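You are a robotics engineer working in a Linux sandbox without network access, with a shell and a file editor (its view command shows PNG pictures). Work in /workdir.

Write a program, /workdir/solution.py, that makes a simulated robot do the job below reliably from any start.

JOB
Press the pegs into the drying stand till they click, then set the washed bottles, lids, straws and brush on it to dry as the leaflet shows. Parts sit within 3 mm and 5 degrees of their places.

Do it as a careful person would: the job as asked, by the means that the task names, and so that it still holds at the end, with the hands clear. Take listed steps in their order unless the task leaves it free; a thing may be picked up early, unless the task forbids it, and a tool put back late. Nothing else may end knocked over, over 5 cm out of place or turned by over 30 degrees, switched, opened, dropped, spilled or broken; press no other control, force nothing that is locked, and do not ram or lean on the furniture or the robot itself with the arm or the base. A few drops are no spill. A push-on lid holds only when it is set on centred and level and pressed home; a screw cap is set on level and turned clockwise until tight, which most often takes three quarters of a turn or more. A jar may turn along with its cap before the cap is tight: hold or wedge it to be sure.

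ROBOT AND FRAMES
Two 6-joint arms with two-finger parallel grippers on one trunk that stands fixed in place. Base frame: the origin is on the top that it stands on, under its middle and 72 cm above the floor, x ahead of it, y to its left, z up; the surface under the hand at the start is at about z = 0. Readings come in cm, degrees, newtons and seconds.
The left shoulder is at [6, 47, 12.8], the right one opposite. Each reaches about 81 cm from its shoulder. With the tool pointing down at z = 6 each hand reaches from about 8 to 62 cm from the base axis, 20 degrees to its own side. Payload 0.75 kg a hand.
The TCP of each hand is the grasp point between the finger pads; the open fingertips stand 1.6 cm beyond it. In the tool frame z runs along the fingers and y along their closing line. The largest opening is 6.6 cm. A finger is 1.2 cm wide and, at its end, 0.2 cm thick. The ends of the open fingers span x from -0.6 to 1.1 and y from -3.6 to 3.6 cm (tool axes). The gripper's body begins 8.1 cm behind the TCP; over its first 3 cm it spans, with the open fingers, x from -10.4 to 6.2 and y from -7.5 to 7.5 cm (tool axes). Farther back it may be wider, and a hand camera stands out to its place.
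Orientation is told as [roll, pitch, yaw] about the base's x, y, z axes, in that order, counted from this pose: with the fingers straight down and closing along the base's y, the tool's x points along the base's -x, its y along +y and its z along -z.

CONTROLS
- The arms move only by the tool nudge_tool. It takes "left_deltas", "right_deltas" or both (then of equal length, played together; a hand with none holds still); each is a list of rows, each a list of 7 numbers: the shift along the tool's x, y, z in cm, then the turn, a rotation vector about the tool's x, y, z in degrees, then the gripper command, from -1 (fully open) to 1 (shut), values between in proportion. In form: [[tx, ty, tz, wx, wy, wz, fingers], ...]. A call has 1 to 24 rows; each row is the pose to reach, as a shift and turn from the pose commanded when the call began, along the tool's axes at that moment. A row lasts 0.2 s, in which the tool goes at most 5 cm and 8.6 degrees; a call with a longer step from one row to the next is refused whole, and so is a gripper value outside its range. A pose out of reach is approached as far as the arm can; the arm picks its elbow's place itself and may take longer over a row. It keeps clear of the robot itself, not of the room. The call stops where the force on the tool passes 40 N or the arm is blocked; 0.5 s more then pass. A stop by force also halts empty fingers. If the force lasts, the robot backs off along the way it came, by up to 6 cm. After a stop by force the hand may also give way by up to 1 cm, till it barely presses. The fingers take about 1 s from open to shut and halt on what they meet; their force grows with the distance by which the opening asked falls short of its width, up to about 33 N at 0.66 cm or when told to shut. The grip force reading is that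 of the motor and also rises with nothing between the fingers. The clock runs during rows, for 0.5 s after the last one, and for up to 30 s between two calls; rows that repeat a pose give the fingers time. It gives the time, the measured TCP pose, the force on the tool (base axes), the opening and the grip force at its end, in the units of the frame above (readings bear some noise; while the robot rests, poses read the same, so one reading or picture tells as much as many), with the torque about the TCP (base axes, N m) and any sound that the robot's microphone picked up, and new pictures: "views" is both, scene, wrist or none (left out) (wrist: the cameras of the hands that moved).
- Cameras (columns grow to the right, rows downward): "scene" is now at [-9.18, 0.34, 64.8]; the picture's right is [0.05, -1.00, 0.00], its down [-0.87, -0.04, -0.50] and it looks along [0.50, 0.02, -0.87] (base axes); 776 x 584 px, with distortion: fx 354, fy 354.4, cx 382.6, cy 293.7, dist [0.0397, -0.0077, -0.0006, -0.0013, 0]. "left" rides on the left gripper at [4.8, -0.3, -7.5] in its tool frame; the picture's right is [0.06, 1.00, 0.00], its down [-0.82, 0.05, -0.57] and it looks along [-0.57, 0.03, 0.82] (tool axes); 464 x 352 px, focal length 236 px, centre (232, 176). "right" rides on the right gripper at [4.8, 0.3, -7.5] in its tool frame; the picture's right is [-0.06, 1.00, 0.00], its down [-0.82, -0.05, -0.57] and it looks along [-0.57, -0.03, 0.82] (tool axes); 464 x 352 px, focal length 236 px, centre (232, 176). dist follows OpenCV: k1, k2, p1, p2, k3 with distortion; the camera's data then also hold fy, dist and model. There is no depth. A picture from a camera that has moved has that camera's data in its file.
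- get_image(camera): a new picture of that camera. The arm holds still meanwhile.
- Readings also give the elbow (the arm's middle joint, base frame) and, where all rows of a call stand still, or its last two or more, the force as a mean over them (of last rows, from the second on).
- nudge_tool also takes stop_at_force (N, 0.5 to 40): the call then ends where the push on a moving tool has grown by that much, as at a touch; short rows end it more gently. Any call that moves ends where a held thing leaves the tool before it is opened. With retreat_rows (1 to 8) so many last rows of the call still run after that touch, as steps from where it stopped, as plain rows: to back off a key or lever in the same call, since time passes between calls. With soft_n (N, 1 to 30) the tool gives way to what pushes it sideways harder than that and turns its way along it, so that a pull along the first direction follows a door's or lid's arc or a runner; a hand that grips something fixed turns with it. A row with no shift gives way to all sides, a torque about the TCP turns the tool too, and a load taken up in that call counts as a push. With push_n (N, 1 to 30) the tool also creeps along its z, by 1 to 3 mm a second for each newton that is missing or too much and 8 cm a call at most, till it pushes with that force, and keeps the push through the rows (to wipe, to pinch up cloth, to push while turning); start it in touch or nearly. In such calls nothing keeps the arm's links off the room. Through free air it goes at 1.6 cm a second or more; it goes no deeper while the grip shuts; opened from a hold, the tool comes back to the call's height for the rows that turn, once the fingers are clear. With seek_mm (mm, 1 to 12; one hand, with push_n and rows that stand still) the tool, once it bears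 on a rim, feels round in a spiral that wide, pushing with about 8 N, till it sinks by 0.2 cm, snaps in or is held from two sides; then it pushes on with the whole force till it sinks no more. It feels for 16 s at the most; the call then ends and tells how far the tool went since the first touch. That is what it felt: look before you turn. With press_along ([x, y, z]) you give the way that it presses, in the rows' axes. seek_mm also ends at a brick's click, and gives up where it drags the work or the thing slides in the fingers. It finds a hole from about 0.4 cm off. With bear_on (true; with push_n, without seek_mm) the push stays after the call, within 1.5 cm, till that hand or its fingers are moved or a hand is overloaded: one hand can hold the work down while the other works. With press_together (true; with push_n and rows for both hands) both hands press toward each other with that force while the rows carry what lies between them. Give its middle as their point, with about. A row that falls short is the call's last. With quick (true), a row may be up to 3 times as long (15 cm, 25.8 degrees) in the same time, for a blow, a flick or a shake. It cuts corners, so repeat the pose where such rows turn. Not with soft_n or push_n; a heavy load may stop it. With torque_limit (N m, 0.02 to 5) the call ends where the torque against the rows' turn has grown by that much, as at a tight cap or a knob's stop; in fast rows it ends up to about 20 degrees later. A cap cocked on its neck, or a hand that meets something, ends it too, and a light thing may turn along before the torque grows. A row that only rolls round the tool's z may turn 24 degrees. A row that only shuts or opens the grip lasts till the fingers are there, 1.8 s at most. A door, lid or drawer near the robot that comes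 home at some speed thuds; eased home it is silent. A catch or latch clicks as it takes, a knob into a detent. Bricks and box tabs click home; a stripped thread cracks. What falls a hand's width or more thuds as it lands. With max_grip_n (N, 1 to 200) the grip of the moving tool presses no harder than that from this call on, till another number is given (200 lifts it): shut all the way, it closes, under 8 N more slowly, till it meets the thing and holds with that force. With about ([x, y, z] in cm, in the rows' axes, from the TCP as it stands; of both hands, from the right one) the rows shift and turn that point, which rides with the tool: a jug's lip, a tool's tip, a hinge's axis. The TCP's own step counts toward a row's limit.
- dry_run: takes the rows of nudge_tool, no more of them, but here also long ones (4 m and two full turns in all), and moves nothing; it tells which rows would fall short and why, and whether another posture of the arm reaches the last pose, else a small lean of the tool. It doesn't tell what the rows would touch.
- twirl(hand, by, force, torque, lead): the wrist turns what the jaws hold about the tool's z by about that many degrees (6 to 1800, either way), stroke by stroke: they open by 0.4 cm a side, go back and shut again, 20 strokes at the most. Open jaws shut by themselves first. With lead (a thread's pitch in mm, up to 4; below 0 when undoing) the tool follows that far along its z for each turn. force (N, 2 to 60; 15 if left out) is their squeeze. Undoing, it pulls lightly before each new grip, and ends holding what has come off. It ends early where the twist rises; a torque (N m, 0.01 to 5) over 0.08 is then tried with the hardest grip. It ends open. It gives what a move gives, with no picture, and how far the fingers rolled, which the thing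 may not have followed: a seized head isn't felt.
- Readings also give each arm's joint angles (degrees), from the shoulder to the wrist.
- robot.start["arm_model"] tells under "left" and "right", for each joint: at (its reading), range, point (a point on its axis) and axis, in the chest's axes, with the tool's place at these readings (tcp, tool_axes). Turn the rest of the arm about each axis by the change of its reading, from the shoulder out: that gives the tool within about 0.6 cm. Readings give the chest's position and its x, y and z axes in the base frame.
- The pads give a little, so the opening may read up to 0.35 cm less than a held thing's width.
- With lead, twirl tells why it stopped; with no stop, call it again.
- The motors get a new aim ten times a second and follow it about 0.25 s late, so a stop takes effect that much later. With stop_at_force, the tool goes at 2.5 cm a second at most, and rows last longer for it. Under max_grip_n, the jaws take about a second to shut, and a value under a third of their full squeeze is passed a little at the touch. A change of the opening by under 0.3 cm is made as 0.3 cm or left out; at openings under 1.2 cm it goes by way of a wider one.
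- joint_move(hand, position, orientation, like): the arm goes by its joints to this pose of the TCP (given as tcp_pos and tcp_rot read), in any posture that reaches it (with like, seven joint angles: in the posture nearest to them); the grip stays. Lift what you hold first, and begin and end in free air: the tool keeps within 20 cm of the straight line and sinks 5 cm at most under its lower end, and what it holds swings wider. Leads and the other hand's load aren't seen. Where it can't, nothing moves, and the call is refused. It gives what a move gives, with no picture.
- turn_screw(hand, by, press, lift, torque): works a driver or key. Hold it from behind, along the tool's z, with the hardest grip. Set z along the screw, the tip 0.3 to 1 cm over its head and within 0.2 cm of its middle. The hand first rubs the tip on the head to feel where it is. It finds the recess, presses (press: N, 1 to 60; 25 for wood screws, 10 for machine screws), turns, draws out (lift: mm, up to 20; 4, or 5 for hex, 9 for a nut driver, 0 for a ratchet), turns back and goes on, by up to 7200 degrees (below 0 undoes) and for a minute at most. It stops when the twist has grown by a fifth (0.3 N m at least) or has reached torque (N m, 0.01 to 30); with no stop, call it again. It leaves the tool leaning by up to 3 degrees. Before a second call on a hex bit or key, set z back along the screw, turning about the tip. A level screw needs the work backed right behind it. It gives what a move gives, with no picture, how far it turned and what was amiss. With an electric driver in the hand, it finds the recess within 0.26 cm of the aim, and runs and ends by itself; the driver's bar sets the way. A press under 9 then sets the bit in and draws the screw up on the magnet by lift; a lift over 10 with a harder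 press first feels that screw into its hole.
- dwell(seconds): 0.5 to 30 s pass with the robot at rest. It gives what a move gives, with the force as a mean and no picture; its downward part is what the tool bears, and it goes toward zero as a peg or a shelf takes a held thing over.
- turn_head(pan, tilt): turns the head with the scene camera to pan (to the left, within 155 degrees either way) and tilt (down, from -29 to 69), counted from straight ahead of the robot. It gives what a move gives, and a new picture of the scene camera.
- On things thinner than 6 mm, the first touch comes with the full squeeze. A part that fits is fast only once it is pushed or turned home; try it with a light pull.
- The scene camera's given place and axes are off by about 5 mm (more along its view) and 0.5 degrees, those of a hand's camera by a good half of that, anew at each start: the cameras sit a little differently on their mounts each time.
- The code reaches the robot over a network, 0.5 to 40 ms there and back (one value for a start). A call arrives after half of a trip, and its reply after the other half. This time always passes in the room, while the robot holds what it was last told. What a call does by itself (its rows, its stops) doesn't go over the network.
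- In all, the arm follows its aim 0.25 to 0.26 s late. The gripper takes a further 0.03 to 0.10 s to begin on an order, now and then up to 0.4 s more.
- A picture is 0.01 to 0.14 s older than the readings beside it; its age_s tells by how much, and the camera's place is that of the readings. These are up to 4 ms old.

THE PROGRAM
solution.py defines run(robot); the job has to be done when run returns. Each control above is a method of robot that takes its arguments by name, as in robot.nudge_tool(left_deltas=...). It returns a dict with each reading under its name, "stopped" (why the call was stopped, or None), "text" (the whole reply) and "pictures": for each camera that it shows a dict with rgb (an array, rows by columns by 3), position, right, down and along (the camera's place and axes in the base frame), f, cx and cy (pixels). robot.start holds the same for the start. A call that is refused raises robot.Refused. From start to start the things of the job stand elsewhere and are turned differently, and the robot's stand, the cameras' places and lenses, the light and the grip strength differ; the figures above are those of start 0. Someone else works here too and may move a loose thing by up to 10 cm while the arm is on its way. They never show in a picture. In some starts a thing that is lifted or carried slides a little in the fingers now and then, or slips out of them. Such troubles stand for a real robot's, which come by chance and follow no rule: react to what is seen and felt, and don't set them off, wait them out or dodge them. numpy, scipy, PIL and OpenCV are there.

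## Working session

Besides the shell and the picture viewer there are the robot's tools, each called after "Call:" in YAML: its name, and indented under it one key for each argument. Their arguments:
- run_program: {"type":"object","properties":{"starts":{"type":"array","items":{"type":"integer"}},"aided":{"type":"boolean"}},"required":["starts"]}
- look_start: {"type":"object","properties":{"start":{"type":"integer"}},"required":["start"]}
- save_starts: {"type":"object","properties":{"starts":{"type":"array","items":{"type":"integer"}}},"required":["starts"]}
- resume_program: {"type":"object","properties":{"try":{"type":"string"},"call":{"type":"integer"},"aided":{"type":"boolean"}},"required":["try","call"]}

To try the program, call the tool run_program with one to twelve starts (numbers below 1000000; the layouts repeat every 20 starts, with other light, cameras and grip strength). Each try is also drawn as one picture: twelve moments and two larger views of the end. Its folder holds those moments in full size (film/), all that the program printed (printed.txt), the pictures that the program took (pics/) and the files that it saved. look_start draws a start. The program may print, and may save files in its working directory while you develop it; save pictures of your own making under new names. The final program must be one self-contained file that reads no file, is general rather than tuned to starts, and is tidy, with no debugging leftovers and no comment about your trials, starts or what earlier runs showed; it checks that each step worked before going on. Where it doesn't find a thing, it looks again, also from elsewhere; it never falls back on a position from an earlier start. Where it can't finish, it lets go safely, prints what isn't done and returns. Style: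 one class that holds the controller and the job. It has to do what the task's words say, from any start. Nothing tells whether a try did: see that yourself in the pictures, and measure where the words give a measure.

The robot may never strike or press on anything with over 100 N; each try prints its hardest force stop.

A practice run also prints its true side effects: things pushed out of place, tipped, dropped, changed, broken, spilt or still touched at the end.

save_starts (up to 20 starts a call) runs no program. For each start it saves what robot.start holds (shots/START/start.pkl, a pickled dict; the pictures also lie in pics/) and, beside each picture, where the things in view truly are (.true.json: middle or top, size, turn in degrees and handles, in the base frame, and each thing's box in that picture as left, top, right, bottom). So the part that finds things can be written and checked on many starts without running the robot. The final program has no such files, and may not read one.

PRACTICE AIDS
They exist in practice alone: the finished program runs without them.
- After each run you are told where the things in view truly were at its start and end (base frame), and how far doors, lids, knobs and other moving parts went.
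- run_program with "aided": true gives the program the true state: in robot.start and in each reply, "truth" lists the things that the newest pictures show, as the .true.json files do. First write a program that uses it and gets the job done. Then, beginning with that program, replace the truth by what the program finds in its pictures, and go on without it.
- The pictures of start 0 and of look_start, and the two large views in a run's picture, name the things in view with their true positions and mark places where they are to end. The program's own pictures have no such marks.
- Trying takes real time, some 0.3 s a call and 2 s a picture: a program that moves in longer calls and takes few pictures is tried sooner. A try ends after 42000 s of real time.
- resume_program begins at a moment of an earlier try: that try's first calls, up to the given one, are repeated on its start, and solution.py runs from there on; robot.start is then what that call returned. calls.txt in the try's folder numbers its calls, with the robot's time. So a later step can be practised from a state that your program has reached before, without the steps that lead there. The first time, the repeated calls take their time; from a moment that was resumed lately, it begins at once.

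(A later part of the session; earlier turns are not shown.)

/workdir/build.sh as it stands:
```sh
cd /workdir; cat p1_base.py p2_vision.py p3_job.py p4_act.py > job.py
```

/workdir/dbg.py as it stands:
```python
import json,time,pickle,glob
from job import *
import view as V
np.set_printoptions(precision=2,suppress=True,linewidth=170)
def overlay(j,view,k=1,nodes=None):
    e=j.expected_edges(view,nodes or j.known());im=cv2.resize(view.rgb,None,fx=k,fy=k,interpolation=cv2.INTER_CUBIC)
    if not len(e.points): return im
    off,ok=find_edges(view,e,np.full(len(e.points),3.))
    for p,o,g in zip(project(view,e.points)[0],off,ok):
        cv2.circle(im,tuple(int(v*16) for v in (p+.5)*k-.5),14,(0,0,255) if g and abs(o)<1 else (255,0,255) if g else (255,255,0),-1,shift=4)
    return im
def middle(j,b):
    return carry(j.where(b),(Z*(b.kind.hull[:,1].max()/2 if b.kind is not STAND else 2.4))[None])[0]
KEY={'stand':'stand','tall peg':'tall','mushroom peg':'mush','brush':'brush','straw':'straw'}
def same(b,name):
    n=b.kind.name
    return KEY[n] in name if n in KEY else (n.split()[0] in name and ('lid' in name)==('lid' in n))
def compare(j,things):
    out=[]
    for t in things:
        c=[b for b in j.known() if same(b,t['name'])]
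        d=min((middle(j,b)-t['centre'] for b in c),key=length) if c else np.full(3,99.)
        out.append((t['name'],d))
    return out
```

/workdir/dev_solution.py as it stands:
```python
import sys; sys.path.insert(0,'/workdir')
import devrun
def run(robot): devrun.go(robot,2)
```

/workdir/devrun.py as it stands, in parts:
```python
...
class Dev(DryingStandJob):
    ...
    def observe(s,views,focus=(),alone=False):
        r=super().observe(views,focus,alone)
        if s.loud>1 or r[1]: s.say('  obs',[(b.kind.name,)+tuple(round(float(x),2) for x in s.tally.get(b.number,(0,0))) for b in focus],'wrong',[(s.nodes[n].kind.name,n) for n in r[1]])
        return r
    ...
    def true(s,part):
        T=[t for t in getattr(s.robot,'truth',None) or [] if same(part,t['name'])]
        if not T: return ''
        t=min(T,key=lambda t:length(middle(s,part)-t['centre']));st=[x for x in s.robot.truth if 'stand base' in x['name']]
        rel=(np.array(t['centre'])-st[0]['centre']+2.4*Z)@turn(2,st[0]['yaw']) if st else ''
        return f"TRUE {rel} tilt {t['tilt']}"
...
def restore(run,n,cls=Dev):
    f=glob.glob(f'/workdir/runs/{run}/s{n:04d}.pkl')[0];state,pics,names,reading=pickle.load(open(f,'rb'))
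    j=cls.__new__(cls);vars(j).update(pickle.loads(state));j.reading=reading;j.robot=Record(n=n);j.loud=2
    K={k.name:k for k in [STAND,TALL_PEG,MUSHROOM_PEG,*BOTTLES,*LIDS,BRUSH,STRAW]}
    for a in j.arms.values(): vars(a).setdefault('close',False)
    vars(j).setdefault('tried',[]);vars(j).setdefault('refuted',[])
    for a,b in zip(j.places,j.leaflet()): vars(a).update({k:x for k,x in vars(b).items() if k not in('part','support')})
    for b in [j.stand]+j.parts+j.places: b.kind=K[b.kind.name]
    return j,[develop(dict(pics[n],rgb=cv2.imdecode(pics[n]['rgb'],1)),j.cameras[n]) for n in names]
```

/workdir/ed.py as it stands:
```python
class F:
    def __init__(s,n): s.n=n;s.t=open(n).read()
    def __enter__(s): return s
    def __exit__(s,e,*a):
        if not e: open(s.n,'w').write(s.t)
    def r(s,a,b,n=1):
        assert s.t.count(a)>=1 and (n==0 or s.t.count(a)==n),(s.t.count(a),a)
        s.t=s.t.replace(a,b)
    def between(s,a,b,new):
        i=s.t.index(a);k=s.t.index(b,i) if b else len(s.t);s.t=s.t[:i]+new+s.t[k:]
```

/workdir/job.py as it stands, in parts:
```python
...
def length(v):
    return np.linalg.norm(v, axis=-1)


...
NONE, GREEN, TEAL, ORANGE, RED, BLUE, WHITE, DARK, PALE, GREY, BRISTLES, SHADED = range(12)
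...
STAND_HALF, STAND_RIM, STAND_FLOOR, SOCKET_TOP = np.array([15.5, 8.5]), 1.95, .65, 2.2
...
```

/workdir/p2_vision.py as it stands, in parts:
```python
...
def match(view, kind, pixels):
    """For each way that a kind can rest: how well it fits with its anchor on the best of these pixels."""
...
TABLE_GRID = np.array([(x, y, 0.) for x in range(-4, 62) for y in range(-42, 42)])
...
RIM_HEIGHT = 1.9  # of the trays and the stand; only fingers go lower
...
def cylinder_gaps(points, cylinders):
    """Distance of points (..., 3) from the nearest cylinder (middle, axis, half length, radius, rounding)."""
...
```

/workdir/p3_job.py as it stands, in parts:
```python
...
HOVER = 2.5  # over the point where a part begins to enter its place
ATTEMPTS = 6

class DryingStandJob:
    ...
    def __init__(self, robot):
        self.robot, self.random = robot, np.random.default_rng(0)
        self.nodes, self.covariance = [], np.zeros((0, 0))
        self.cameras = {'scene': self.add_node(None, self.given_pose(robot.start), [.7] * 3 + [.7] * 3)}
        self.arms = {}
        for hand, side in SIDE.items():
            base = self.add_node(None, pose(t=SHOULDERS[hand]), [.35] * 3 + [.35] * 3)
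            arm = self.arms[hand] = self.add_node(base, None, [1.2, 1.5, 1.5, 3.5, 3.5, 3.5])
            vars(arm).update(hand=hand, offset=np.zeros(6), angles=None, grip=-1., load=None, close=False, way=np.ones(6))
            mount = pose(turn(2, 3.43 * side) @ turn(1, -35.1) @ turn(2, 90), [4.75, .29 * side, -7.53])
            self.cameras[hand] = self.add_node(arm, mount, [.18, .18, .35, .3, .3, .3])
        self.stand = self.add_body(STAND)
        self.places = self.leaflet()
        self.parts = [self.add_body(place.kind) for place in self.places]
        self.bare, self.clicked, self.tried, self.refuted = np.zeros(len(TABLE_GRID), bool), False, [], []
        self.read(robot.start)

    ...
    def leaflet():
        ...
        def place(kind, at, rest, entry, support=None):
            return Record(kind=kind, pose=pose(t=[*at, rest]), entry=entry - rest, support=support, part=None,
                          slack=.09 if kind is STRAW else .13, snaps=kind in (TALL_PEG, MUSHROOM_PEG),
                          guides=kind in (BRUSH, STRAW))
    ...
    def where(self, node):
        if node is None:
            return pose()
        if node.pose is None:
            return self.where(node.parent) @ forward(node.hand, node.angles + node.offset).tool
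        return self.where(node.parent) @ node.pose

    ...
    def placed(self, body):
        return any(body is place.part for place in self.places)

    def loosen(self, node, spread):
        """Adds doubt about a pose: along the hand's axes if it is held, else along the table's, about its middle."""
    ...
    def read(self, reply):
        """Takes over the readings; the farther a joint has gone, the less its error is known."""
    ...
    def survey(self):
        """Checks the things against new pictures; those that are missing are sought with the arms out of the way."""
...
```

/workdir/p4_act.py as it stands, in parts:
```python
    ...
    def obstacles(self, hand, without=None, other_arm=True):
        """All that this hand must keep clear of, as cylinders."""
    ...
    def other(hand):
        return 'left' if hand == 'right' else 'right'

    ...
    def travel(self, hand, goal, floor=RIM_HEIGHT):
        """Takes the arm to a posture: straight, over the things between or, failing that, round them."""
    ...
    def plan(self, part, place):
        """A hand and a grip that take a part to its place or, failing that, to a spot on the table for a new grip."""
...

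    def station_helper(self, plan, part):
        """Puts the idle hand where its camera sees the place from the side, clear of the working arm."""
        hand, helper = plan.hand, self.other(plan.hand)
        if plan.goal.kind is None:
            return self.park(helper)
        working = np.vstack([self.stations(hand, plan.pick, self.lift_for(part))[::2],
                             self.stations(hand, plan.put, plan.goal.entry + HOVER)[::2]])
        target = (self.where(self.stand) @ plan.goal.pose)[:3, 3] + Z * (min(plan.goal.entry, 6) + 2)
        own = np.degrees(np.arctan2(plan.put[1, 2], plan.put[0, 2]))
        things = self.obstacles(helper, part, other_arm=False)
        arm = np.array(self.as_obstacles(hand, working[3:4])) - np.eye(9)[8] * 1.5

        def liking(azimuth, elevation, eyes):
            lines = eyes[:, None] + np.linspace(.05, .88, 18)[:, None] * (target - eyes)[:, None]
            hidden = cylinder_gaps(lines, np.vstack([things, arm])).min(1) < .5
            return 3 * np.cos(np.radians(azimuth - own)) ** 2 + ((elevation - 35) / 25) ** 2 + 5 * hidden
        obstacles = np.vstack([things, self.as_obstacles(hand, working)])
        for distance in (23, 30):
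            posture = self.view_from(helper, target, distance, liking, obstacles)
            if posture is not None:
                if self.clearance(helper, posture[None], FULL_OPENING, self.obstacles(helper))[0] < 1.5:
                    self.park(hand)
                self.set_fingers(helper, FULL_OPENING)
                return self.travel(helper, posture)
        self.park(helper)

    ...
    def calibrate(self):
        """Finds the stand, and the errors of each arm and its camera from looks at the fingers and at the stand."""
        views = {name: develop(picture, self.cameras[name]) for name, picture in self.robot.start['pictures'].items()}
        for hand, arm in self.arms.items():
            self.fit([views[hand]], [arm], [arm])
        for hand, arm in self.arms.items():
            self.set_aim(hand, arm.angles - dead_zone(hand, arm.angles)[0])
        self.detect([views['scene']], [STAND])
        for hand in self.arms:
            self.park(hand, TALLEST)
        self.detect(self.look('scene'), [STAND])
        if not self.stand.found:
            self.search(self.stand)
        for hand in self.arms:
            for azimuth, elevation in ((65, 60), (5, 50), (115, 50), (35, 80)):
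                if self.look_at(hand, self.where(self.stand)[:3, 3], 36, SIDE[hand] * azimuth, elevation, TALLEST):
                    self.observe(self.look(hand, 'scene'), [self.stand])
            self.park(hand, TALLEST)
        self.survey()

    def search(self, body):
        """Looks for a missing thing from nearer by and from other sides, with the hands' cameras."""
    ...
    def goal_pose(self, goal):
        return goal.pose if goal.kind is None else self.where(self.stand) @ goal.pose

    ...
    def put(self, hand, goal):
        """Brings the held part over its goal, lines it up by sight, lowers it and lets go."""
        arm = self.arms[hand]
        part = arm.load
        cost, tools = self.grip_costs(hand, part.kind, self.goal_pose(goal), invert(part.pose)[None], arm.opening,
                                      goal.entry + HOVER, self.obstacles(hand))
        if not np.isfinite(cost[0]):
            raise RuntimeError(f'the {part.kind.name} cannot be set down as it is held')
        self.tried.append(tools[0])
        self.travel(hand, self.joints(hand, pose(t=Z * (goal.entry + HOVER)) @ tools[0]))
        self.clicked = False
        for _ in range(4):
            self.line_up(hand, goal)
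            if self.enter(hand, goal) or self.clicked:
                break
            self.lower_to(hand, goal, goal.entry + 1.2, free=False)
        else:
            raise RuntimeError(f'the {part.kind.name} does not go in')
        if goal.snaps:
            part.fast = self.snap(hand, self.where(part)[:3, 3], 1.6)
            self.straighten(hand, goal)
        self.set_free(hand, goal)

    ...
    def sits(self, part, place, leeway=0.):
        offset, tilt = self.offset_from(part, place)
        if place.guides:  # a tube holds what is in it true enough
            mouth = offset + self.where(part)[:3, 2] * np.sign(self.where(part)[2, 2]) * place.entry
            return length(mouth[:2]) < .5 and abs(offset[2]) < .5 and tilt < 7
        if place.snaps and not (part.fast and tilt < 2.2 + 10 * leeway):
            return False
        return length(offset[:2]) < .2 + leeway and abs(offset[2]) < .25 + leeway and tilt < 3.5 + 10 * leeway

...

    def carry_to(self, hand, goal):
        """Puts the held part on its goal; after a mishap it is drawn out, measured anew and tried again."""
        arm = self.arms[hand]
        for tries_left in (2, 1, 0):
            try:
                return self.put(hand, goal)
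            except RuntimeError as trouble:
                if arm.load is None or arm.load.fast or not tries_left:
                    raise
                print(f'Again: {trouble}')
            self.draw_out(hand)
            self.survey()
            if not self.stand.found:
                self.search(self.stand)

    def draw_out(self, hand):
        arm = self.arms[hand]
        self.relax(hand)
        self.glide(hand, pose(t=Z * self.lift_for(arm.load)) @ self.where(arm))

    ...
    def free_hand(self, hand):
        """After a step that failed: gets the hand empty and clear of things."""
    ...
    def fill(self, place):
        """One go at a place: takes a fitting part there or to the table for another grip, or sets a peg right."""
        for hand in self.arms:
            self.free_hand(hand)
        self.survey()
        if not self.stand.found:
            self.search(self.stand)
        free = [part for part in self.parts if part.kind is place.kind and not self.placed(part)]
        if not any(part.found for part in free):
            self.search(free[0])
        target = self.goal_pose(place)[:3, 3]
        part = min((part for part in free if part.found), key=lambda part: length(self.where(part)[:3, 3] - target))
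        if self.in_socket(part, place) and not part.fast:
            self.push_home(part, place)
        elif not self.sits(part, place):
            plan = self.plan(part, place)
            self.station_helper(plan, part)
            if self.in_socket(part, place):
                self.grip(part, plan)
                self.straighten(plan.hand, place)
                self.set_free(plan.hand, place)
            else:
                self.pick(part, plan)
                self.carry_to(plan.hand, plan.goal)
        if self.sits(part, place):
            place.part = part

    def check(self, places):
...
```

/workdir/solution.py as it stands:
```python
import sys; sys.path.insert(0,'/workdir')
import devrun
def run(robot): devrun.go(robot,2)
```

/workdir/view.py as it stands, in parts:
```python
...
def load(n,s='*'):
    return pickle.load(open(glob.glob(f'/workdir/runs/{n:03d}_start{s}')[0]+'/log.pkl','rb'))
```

View /workdir/v/a.png

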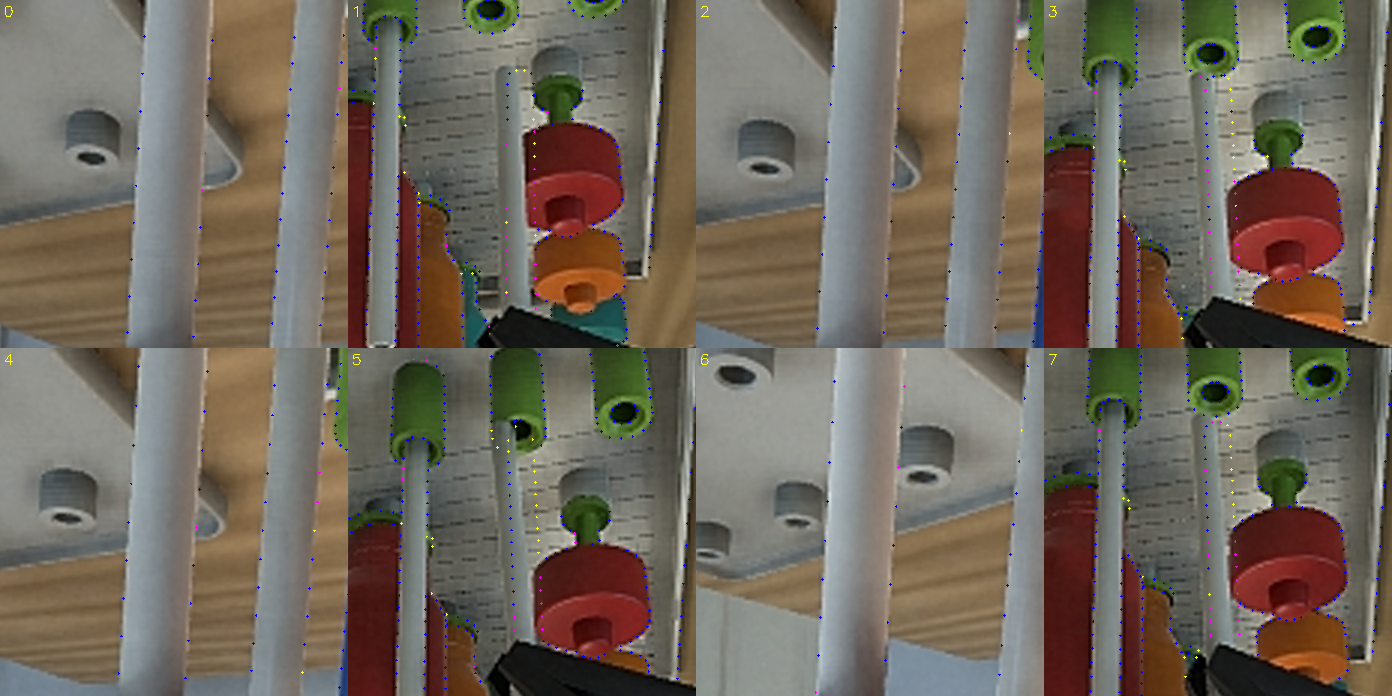

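```bash
cd /workdir && grep -n -B14 -A1 "FREE brush" runs/022_start107/log.txt | grep -v obs | cut -c1-180; grep CHECK runs/022_start107/log.txt | tail -10;  grep CHECK runs/022_start102/log.txt | tail -4; grep -n -B8 "FREE straw" runs/022_start102/log.txt | grep -v obs | head -9 | cut -c1-180
```

```text
461-[558 1167s]   held [-0.22 -0.09  6.6 ] 0.7 p -55.1 s -0.4 [8.12 0.06 6.14] w 1.05 TRUE [12.45  5.38 16.7 ] tilt 1
462-[559 1169s]   glide [-0.   -0.05 -0.12] off [-0.01 -0.09  5.08] 0.2 [ 0.1 -0.6  1.7]
464-[560 1170s]   held [-0.03 -0.06  5.12] 0.2 p -54.9 s -0.4 [8.07 0.06 6.12] w 1.05 TRUE [12.54  5.59 15.2 ] tilt 0
465-[561 1172s]   glide [-0.02 -0.05 -0.03] off [-0.03 -0.06  4.42] 0.1 [ 0.2 -0.3  2.6]
466-[562 1174s]   glide [ 0.    0.04 -0.04] off [-0.03  0.04  3.16] 0.2 [1.3 0.2 2.6]
468-[563 1175s]   held [ 0.02 -0.    3.16] 0.1 p -55.0 s -0.3 [8.08 0.04 6.11] w 1.05 TRUE [12.43  5.68 13.2 ] tilt 0
469-[564 1177s]   glide [-0.07 -0.03 -0.02] off [-0.06 -0.01  0.58] 0.1 [1.  0.2 3.7]
470-[565 1179s]   glide [0.01 0.05 0.01] off [0.01 0.07 0.06] 0.1 [ 0.7 -0.7  3.2]
471-[567 1184s]   glide [ 0.   -0.06 -0.01] [-0.6  1.  -4.4]
473:[568 1184s] FREE brush [ 0.04  0.08 -0.02] 2.3 stand [26.37  0.82] TRUE [12.74  5.6  10.1 ] tilt 2
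[673 1405s] CHECK red bottle True [-0.09 -0.05  0.09] 0.1 TRUE [6.12 4.24 9.7 ] tilt 180
[673 1405s] CHECK orange bottle True [ 0.08 -0.05  0.08] 0.3 TRUE [-2.31  4.35  9.6 ] tilt 180
[673 1405s] CHECK teal bottle True [ 0.01 -0.03  0.08] 0.2 TRUE [-10.72   4.26   9.6 ] tilt 180
[673 1405s] CHECK red lid True [ 0.08 -0.03  0.03] 1.0 TRUE [ 6.11 -4.28  7.1 ] tilt 0
[673 1405s] CHECK orange lid True [ 0.08 -0.01  0.02] 0.7 TRUE [-2.31 -4.27  7.1 ] tilt 0
[673 1405s] CHECK teal lid True [-0.02  0.    0.08] 1.3 TRUE [-10.72  -4.36   7.1 ] tilt 0
[673 1405s] CHECK brush True [ 0.01 -0.   -0.04] 2.1 TRUE [12.75  5.5  10.1 ] tilt 2
[673 1405s] CHECK straw True [ 0.03 -0.08  0.03] 0.4 TRUE [12.47  0.87  7.8 ] tilt 0
[673 1405s] CHECK straw True [-0.04  0.09  0.08] 0.6 TRUE [12.51 -2.53  7.8 ] tilt 0
[673 1405s] CHECK straw True [-0.01 -0.02  0.1 ] 0.4 TRUE [12.55 -6.04  7.8 ] tilt 0
[727 1465s] CHECK brush True [ 0.07 -0.   -0.06] 0.6 TRUE [12.4   5.43 10.1 ] tilt 0
[727 1465s] CHECK straw True [-0.12 -0.08 -0.05] 2.6 TRUE [12.2   0.68  7.8 ] tilt 3
[727 1465s] CHECK straw True [ 0.03 -0.08 -0.11] 0.9 TRUE [12.45 -2.71  7.8 ] tilt 0
[727 1465s] CHECK straw True [ 0.04 -0.    0.04] 0.2 TRUE [12.39 -5.94  7.8 ] tilt 180
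526-[638 1272s]   glide [-0.09 -0.01 -0.03] off [-0.09 -0.03  3.4 ] 0.2 [ 0.  -1.7  3.4]
527-[639 1275s]   glide [ 0.03 -0.03 -0.02] off [ 0.07 -0.06  2.17] 0.3 [-0.6 -1.5  2.5]
529-[640 1275s]   held [-0.    0.05  2.11] 0.9 p -67.4 s -0.2 [8.1  0.02 4.26] w 0.67 TRUE [12.38  0.8   9.8 ] tilt 1
530-[641 1278s]   glide [-0.05  0.06 -0.01] off [-0.05  0.07  0.59] 0.1 [ 1.6 -1.8  2.2]
531-[642 1279s]   glide [0.01 0.01 0.02] off [0.04 0.   0.08] 0.2 [-1.  -0.2  2.5]
532-[644 1282s]   glide [-0.09  0.02  0.  ] [ 1.1 -8.5 -3.1]
534:[645 1283s] FREE straw [-0.03  0.02  0.03] 2.2 stand [25.9   0.22] TRUE [12.2   0.68  7.8 ] tilt 3
--
554-[671 1333s]   glide [0.05 0.06 0.06] off [0.07 0.04 3.49] 0.2 [-0.2 -1.8  2.9]
```

```bash
cd /workdir && python3 - <<'E'
from ed import F
with F('p4_act.py') as f:
    f.r("""            return 3 * np.cos(np.radians(azimuth - own)) ** 2 + ((elevation - 35) / 25) ** 2 + 5 * hidden
""","""            cost = 3 * np.cos(np.radians(azimuth - own)) ** 2 + ((elevation - 35) / 25) ** 2 + 5 * hidden
            cost += sum(4 * np.exp(-length(eyes - eye) / 8) for eye in self.poor_views)
            if part.kind.colour == WHITE:
                cost += sum(self.before_pale(eyes, target + Z * rise, things) for rise in (-1, 1, 3))
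            return cost
""")
    f.r("""    def station_helper(self""",'''    def before_pale(self, eyes, point, things):
        """For each eye: whether it sees a point before a tray or the stand's floor, where white hardly shows."""
        ways = (point - eyes) * (point[2] - STAND_FLOOR) / (eyes[:, 2:] - point[2])
        covered = cylinder_gaps(point + np.linspace(.1, 1, 12)[:, None] * ways[:, None], things).min(1) < -.2
        return ~covered & ~self.bare[length((point + ways)[:, None] - TABLE_GRID).argmin(1)]

    def station_helper(self''')
    f.r("""        self.clicked = False
        for _ in range(4):
            self.line_up""","""        self.clicked = False
        for _ in range(3):
            self.line_up""")
    f.between("    def carry_to(","    def draw_out(",'''    def carry_to(self, plan):
        """Puts the held part on its goal; after a mishap it is drawn out, measured from elsewhere and tried again."""
        arm = self.arms[plan.hand]
        for tries_left in (2, 1, 0):
            try:
                return self.put(plan.hand, plan.goal)
            except RuntimeError as trouble:
                if arm.load is None or arm.load.fast or not tries_left:
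                    raise
                print(f'Again: {trouble}')
            self.poor_views.append(self.where(self.cameras[self.other(plan.hand)])[:3, 3])
            self.draw_out(plan.hand)
            self.survey()
            if not self.stand.found:
                self.search(self.stand)
            self.station_helper(plan, arm.load)
            self.loosen(arm.load, [.2, .03, .2, .5, 3, .5])

''')
    f.r("self.carry_to(plan.hand, plan.goal)","self.carry_to(plan)")
    f.r("""        if place.guides:  # a tube holds what is in it true enough
""","""        if place.guides:  # a tube leaves only the lean free, and that is not worth many goes
""")
    f.r("abs(offset[2]) < .5 and tilt < 7","abs(offset[2]) < .5 and tilt < 1.7 + 5 * leeway + .6 * max(place.goes - 2, 0)")
    f.r("""        for hand in self.arms:
            self.free_hand(hand)
        self.survey()
""","""        place.goes += 1
        for hand in self.arms:
            self.free_hand(hand)
        self.survey()
""")
    f.r("""        if self.sits(part, place):
            place.part = part
""","""        if self.sits(part, place):
            place.part, self.poor_views = part, []
""")
with F('p3_job.py') as f:
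    f.r("ATTEMPTS = 6","ATTEMPTS = 9")
    f.r("support=support, part=None,","support=support, part=None, goes=0,")
    f.r("""        self.bare, self.clicked, self.tried, self.refuted = np.zeros(len(TABLE_GRID), bool), False, [], []
""","""        self.bare, self.clicked = np.zeros(len(TABLE_GRID), bool), False
        self.tried, self.poor_views, self.refuted = [], [], []  # grips, views and sightings that are not to be repeated
""")
with F('devrun.py') as f:
    f.r("vars(j).setdefault('tried',[]);","vars(j).setdefault('tried',[]);vars(j).setdefault('poor_views',[]);")
E
sh build.sh; cat > t19.py <<'E'
exec(open('t18.py').read().split("for run,n,k in")[0])
import re
for run in ('022_start102','022_start104','022_start107','022_start111'):
  for l in open(f'runs/{run}/log.txt'):
    m=re.match(r'\[(\d+) \d+s\] PLAN (straw|brush)',l)
    if not m: continue
    j,v=restore(run,int(m[1]),Off);j.loud=0;j.follow=lambda hand,path,step,free=True: setattr(j.arms[hand],'angles',np.array(path[-1]))
    j.travel=lambda h,g,floor=RIM_HEIGHT:Dev.travel(j,h,g,floor)
    j.observe(v);place=[p for p in j.places if p.part is None and p.kind.name==m[2]][0];target=j.goal_pose(place)[:3,3]
    part=min((p for p in j.parts if p.kind is place.kind and not j.placed(p)),key=lambda part: length(j.where(part)[:3, 3] - target))
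    t=time.time();plan=j.plan(part,place);j.station_helper(plan,part)
    h=j.other(plan.hand);eye=j.where(j.cameras[h])[:3,3];d=target+Z*5-eye
    own=np.degrees(np.arctan2(plan.put[1, 2], plan.put[0, 2]))
    print('    own %.0f helper az %.0f el %.0f d %.0f'%(own,np.degrees(np.arctan2(d[1],d[0])),np.degrees(np.arcsin(-d[2]/length(d))),length(d)),[j.before_pale(eye[None],target+Z*(5+r),j.obstacles(h,part,False))[0]*1 for r in(-1,1,3)],'%.1fs'%(time.time()-t))
E
python3 t19.py 2>&1 | cut -c1-170 | sed 's/np.int64//g'
```

```text
[538 1096s] PLAN brush right cost 11.0 h 7.5 lean 65 at [ 20.26 -36.08   2.56] q [  3.  -8. 147.  29.  62.  66.] [  29.   25.  106.   64.   79. -129.]  0.4s
    own 129 helper az -24 el 32 d 24 [(0), (0), (0)] 0.4s
[555 1129s]   obs [] wrong [('tall peg', 8)]
[555 1129s] PLAN brush right cost 11.8 h 8.5 lean 55 at [ 20.25 -36.08   2.57] q [ -4.   7. 141.  30.  73.  65.] [  33.   23.  100.   54.   79. -122.]  0.4s
    own 136 helper az -24 el 32 d 24 [(0), (0), (0)] 0.4s
[569 1147s] PLAN brush right cost 12.4 h 8.5 lean 55 at [ 20.25 -36.14   2.59] q [ -4.   7. 141.  29.  73.  65.] [  32.   22.  101.   54.   79. -122.]  0.4s
    own 135 helper az -24 el 32 d 24 [(0), (0), (0)] 0.5s
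[584 1171s] PLAN brush right cost 12.1 h 7.5 lean 65 at [ 20.27 -36.1    2.59] q [  3.  -8. 148.  29.  62.  67.] [  30.   27.  103.   63.   82. -129.]  0.4s
    own 133 helper az -24 el 32 d 24 [(0), (0), (0)] 0.5s
[615 1226s] PLAN straw left cost 4.5 h 8.5 lean 65 at [23.34 31.1   1.73] q [ 56.   8. 126. -14.  68. -25.] [ 85.  38.  81. -80.  50. 108.]  0.2s
    own -31 helper az 120 el 20 d 23 [(0), (0), (0)] 0.4s
[646 1284s] PLAN straw left cost 5.2 h 8.5 lean 65 at [20.11 31.13  1.7 ] q [ 61.   6. 130. -12.  68. -21.] [ 84.  29.  96. -99.  32. 119.]  0.2s
    own -50 helper az 36 el 20 d 23 [(0), (0), (0)] 0.4s
[679 1346s] PLAN straw left cost 5.6 h 8.5 lean 55 at [26.54 31.14  1.74] q [  5.  -4. 149.  54.  47.  53.] [ 86.  27.  93. -71.  30.  91.]  0.3s
    own -52 helper az 72 el 40 d 23 [(1), (0), (1)] 0.5s
[611 1278s] PLAN brush right cost 6.5 h 8.5 lean 65 at [ 21.18 -31.62   2.57] q [  9. -10. 152.  39.  53.  78.] [  27.   23.  107.   64.   79. -129.]  0.4s
    own 126 helper az -24 el 32 d 24 [(0), (0), (0)] 0.4s
[641 1339s] PLAN straw left cost 5.1 h 8.5 lean 55 at [25.85 31.7   1.73] q [  4.  -6. 151.  54.  45.  50.] [ 85.  45.  61. -58.  56.  84.]  0.2s
    own -24 helper az 72 el 30 d 23 [(1), (0), (0)] 0.4s
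[679 1410s] PLAN straw left cost 3.8 h 8.5 lean 55 at [22.65 31.63  1.72] q [ 60.  14. 123. -17.  74. -23.] [ 88.  42.  67. -60.  53.  86.]  0.3s
    own -29 helper az 108 el 20 d 23 [(0), (0), (0)] 0.5s
[749 1531s] PLAN straw left cost 4.7 h 8.5 lean 55 at [19.41 31.67  1.71] q [ 65.  12. 126. -14.  74. -20.] [ 86.  32.  84. -64.  28.  80.]  0.2s
    own -53 helper az 120 el 30 d 23 [(0), (0), (0)] 0.4s
[526 1106s] PLAN brush right cost 6.7 h 8.5 lean 65 at [ 20.25 -33.2    2.55] q [  7.  -7. 150.  36.  58.  68.] [  29.   25.  105.   68.   78. -129.]  0.4s
    own 126 helper az -12 el 32 d 24 [(0), (0), (0)] 0.4s
[543 1140s] PLAN brush right cost 7.8 h 7.5 lean 65 at [ 20.21 -33.23   2.56] q [  9.  -8. 150.  37.  58.  70.] [  29.   25.  106.   69.   77. -130.]  0.3s
    own 125 helper az -24 el 32 d 24 [(0), (0), (0)] 0.4s
[569 1186s] PLAN straw left cost 3.3 h 8.5 lean 55 at [25.72 35.98  1.75] q [ 51.  11. 126. -22.  71. -24.] [ 84.  38.  74. -62.  49.  92.]  0.2s
    own -27 helper az 72 el 30 d 23 [(1), (0), (0)] 0.5s
[599 1244s] PLAN straw left cost 4.0 h 8.5 lean 55 at [22.51 35.95  1.69] q [ 56.   9. 131. -20.  70. -20.] [ 85.  31.  86. -67.  35.  92.]  0.2s
    own -42 helper az 96 el 30 d 23 [(0), (1), (0)] 0.4s
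[629 1298s] PLAN straw left cost 4.1 h 8.5 lean 55 at [19.3  35.87  1.69] q [ 61.   6. 134. -16.  70. -17.] [ 89.  30.  88. -68.  37.  95.]  0.3s
    own -43 helper az 72 el 30 d 23 [(0), (0), (0)] 0.4s
[505 1036s] PLAN brush right cost 11.7 h 8.5 lean 55 at [ 18.56 -34.37   2.57] q [  0.   5. 144.  28.  72.  68.] [  32.   20.  105.   52.   76. -120.]  0.3s
    own 128 helper az -24 el 32 d 24 [(0), (0), (0)] 0.4s
[522 1069s] PLAN brush right cost 12.6 h 9.5 lean 65 at [ 18.58 -34.37   2.58] q [  5.   2. 142.  21.  71.  77.] [  29.   23.  106.   60.   81. -125.]  0.4s
    own 127 helper az -24 el 32 d 24 [(0), (0), (0)] 0.4s
[536 1086s] PLAN brush right cost 12.8 h 8.5 lean -55 at [ 18.59 -34.41   2.58] q [   1.    4.  144.   29.   72. -110.] [ 32.  20. 106.  52.  75.  60.]  0.4s
    own 127 helper az -24 el 32 d 24 [(0), (0), (1)] 0.5s
[551 1110s]   obs [] wrong [('teal lid', 19)]
[551 1110s] PLAN brush right cost 13.4 h 8.5 lean 65 at [ 18.61 -34.39   2.55] q [  8.   2. 143.  23.  70.  78.] [  30.   24.  107.   60.   80. -127.]  0.4s
    own 127 helper az -24 el 32 d 24 [(0), (0), (1)] 0.5s
[566 1135s] PLAN brush right cost 13.9 h 8.5 lean -55 at [ 18.6  -34.4    2.53] q [   1.    4.  144.   29.   72. -110.] [ 32.  20. 106.  52.  74.  60.]  0.4s
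    own 127 helper az -24 el 32 d 24 [(0), (0), (1)] 0.4s
[581 1159s] PLAN brush right cost 14.0 h 8.5 lean 65 at [ 18.62 -34.4    2.54] q [  8.   2. 142.  23.  70.  78.] [  30.   24.  107.   60.   80. -126.]  0.4s
    own 126 helper az -24 el 32 d 24 [(0), (0), (1)] 0.5s
[609 1212s] PLAN straw left cost 4.2 h 7.0 lean 55 at [26.55 31.74  1.72] q [ 51.  15. 121. -17.  76. -28.] [ 83.  44.  66. -56.  57.  89.]  0.2s
    own -24 helper az 120 el 20 d 23 [(0), (0), (0)] 0.4s
[613 1220s] PLAN straw left cost 4.4 h 10.0 lean 65 at [23.34 31.76  1.72] q [ 55.   9. 124. -10.  70. -27.] [ 82.  35.  83. -79.  42. 102.]  0.2s
    own -39 helper az 60 el 40 d 23 [(1), (0), (0)] 0.4s
[643 1275s] PLAN straw left cost 4.5 h 7.0 lean 55 at [20.13 31.8   1.7 ] q [ 61.  10. 129. -12.  75. -21.] [ 84.  35.  82. -63.  41.  90.]  0.2s
    own -40 helper az 96 el 30 d 23 [(0), (1), (0)] 0.5s
[670 1323s] PLAN straw left cost 5.6 h 8.5 lean -45 at [26.55 31.73  1.75] q [ 55.  21. 115. -19.  85. 155.] [  82.   29.   85.  -35.   31. -128.]  0.3s
    own -57 helper az 72 el 40 d 23 [(1), (0), (1)] 0.5s
```

```bash
cd /workdir; head -c 1800 t10.py; echo ------; head -c 1500 t9.py; echo -----; head -c 1500 t11.py; ls shots/0 shots/0/pics; python3 -c "
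import json,glob
print(json.load(open(glob.glob('shots/3/pics/*scene.true.json')[0])))" | cut -c1-1500
```

```text
from dbg import *
import sys
for s in map(int,sys.argv[1:]):
    st=pickle.load(open(f'shots/{s}/start.pkl','rb'));j=DryingStandJob(Record(start=st));t=time.time()
    v=j.develop_all(st);j.detect(v['scene'])
    c=compare(j,json.load(open(f'shots/{s}/pics/000_scene.true.json'))['things']);m=np.median([d for _,d in c],0)
    print(s,'%.1fs'%(time.time()-t),m,'missing',[b.kind.name for b in j.parts if not b.found],[(n,d-m) for n,d in c if length(d-m)>.9],'brush',j.where(j.parts[12])[:3,2],flush=True)
V.sheet([overlay(j,v['scene'],2)[300:800,250:1400]],cols=1,k=1)
------
import pickle,sys
exec(open('p1_base.py').read()+open('p2_vision.py').read())
import view as V, kin
np.set_printoptions(precision=3,suppress=True,linewidth=170)
q=np.array([30,10,80,20,60,-40.])
for h in SIDE:
    T=forward(h,q).tool;p,R=kin.fk(h,q);print(abs(T[:3,3]+kin.SH[h]-p).max(),abs(T[:3,:3]-R).max(),inverse(h,T))
NOM={h:pose(turn(1,-35.1)@turn(2,0)@np.eye(3),[4.75,.29*SIDE[h],-7.5]) for h in SIDE}
for h,rows in (('left',[[0.0603,0.9982,-0.0003],[-0.8166,0.0491,-0.575],[-0.574,0.0349,0.8181]]),('right',[[-0.0595,0.9982,-0.0003],[-0.8167,-0.0489,-0.575],[-0.574,-0.034,0.8182]])):
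    R=turn(2,3.43*SIDE[h])@turn(1,-35.1)@turn(2,90);print(abs(R-np.array(rows).T).max());NOM[h][:3,:3]=R
G=[]
for s in range(20):
    st=pickle.load(open(f'shots/{s}/start.pkl','rb'))
    for h in SIDE: G.append(Record(h=h,v=[(develop(st['pictures'][h],None),st[h+'_grip_width'])],x=np.zeros(6)))
L=V.load(7)
for h in SIDE: G.append(Record(h=h,v=[(develop(r['pictures'][h],None),r[h+'_grip_width']) for r in L if r['tag']=='finger' and h in r['pictures'] and r[h+'_grip_width']>3],x=np.zeros(6)))
def setE(p):
    global FINGER_EDGES
    FINGER_EDGES=np.array([[(p[0],p[5],1.6),(p[1],p[5],-2.5)],[(p[2],p[5],1.6),(p[0],p[5],1.6)],[(p[2],p[6],1.6),(p[3],p[4],-1.5)]])
p0=np.array([-.1,-.7,1,1.8,1.2,0,.2]);p=p0.copy();sp=np.array([.5,.5,.5,.5,.5,.1,.1])
sg=np.r_[[.25]*3,[.005]*3]
for reach in (16,14,12,10,8,6,5,4,3,2.5,2.5):
    N=7+6*len(G);H=np.zeros((N,N));b=np.zeros(N);H[:7,:7]=np.diag(1/sp**2);b[:7]=-----
from devrun import *
j,v=restore(8,5);j.look=lambda *a:v;j.loud=0
j.survey()
V.sheet([overlay(j,v[0],2)[380:730,300:1250],overlay(j,v[1],2)[:450],overlay(j,v[2],2)[:450]],cols=1,k=1)
shots/0:
pics
start.pkl

shots/0/pics:
000_left.json
000_left.png
000_left.true.json
000_right.json
000_right.png
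000_right.true.json
000_scene.json
000_scene.png
000_scene.true.json
{'time_s': 0.0, 'things': [{'name': 'drying stand base', 'centre': [23.9, -1.0, 2.4], 'size': [31.0, 17.0, 4.8], 'yaw': -83.0, 'tilt': 0, 'foot_top_z': [0.0, 4.8], 'box': [318, 338, 461, 423]}, {'name': 'teal open bottle', 'centre': [39.4, 23.8, 7.4], 'size': [5.2, 5.2, 14.0], 'yaw': 1.0, 'tilt': 0, 'foot_top_z': [0.4, 14.4], 'box': [274, 284, 304, 332]}, {'name': 'teal bottle lid', 'centre': [31.5, 31.9, 2.1], 'size': [4.5, 4.5, 3.3], 'yaw': 1.0, 'tilt': 0, 'foot_top_z': [0.4, 3.7], 'box': [244, 337, 266, 357]}, {'name': 'thick straw', 'centre': [19.6, 31.8, 1.8], 'size': [0.8, 0.8, 14.0], 'yaw': 1.0, 'tilt': 90, 'foot_top_z': [1.3, 2.3], 'box': [206, 391, 272, 395]}, {'name': 'orange open bottle', 'centre': [39.2, 40.2, 7.4], 'size': [5.2, 5.2, 14.0], 'yaw': 1.0, 'tilt': 0, 'foot_top_z': [0.4, 14.4], 'box': [203, 284, 244, 332]}, {'name': 'orange bottle lid', 'centre': [31.6, 23.7, 2.1], 'size': [4.5, 4.5, 3.3], 'yaw': 1.0, 'tilt': 0, 'foot_top_z': [0.4, 3.7], 'box': [278, 337, 298, 357]}, {'name': 'thick straw', 'centre': [22.8, 31.8, 1.8], 'size': [0.8, 0.8, 14.0], 'yaw': 1.0, 'tilt': 90, 'foot_top_z': [1.3, 2.3], 'box': [212, 377, 275, 382]}, {'name': 'red open bottle', 'centre': [39.3, 32.0, 7.4], 'size': [5.2, 5.2, 14.0], 'yaw': 1.0, 'tilt': 0, 'foot_top_z': [0.4, 14.4], 'box': [239, 284, 275, 332]}, {'name': 'red bottle lid', 'centre': [31.4, 40.1, 2.1], 'size': [4.5, 4.5, 3.3], 'yaw': 1.0, 'tilt': 0, 'foot_top_z': [0.4, 3.7], 'box': [211, 337, 234, 358]}, {'name': 't
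```

```bash
cd /workdir && df -h . | tail -1; du -sh runs/022_start102 runs; cp dev_solution.py solution.py; python3 -m pyflakes job.py 2>&1 | head
```

```text
/dev/vda        252G   14G   68G  17% /
423M	runs/022_start102
12G	runs
python3.13: No module named pyflakes
```

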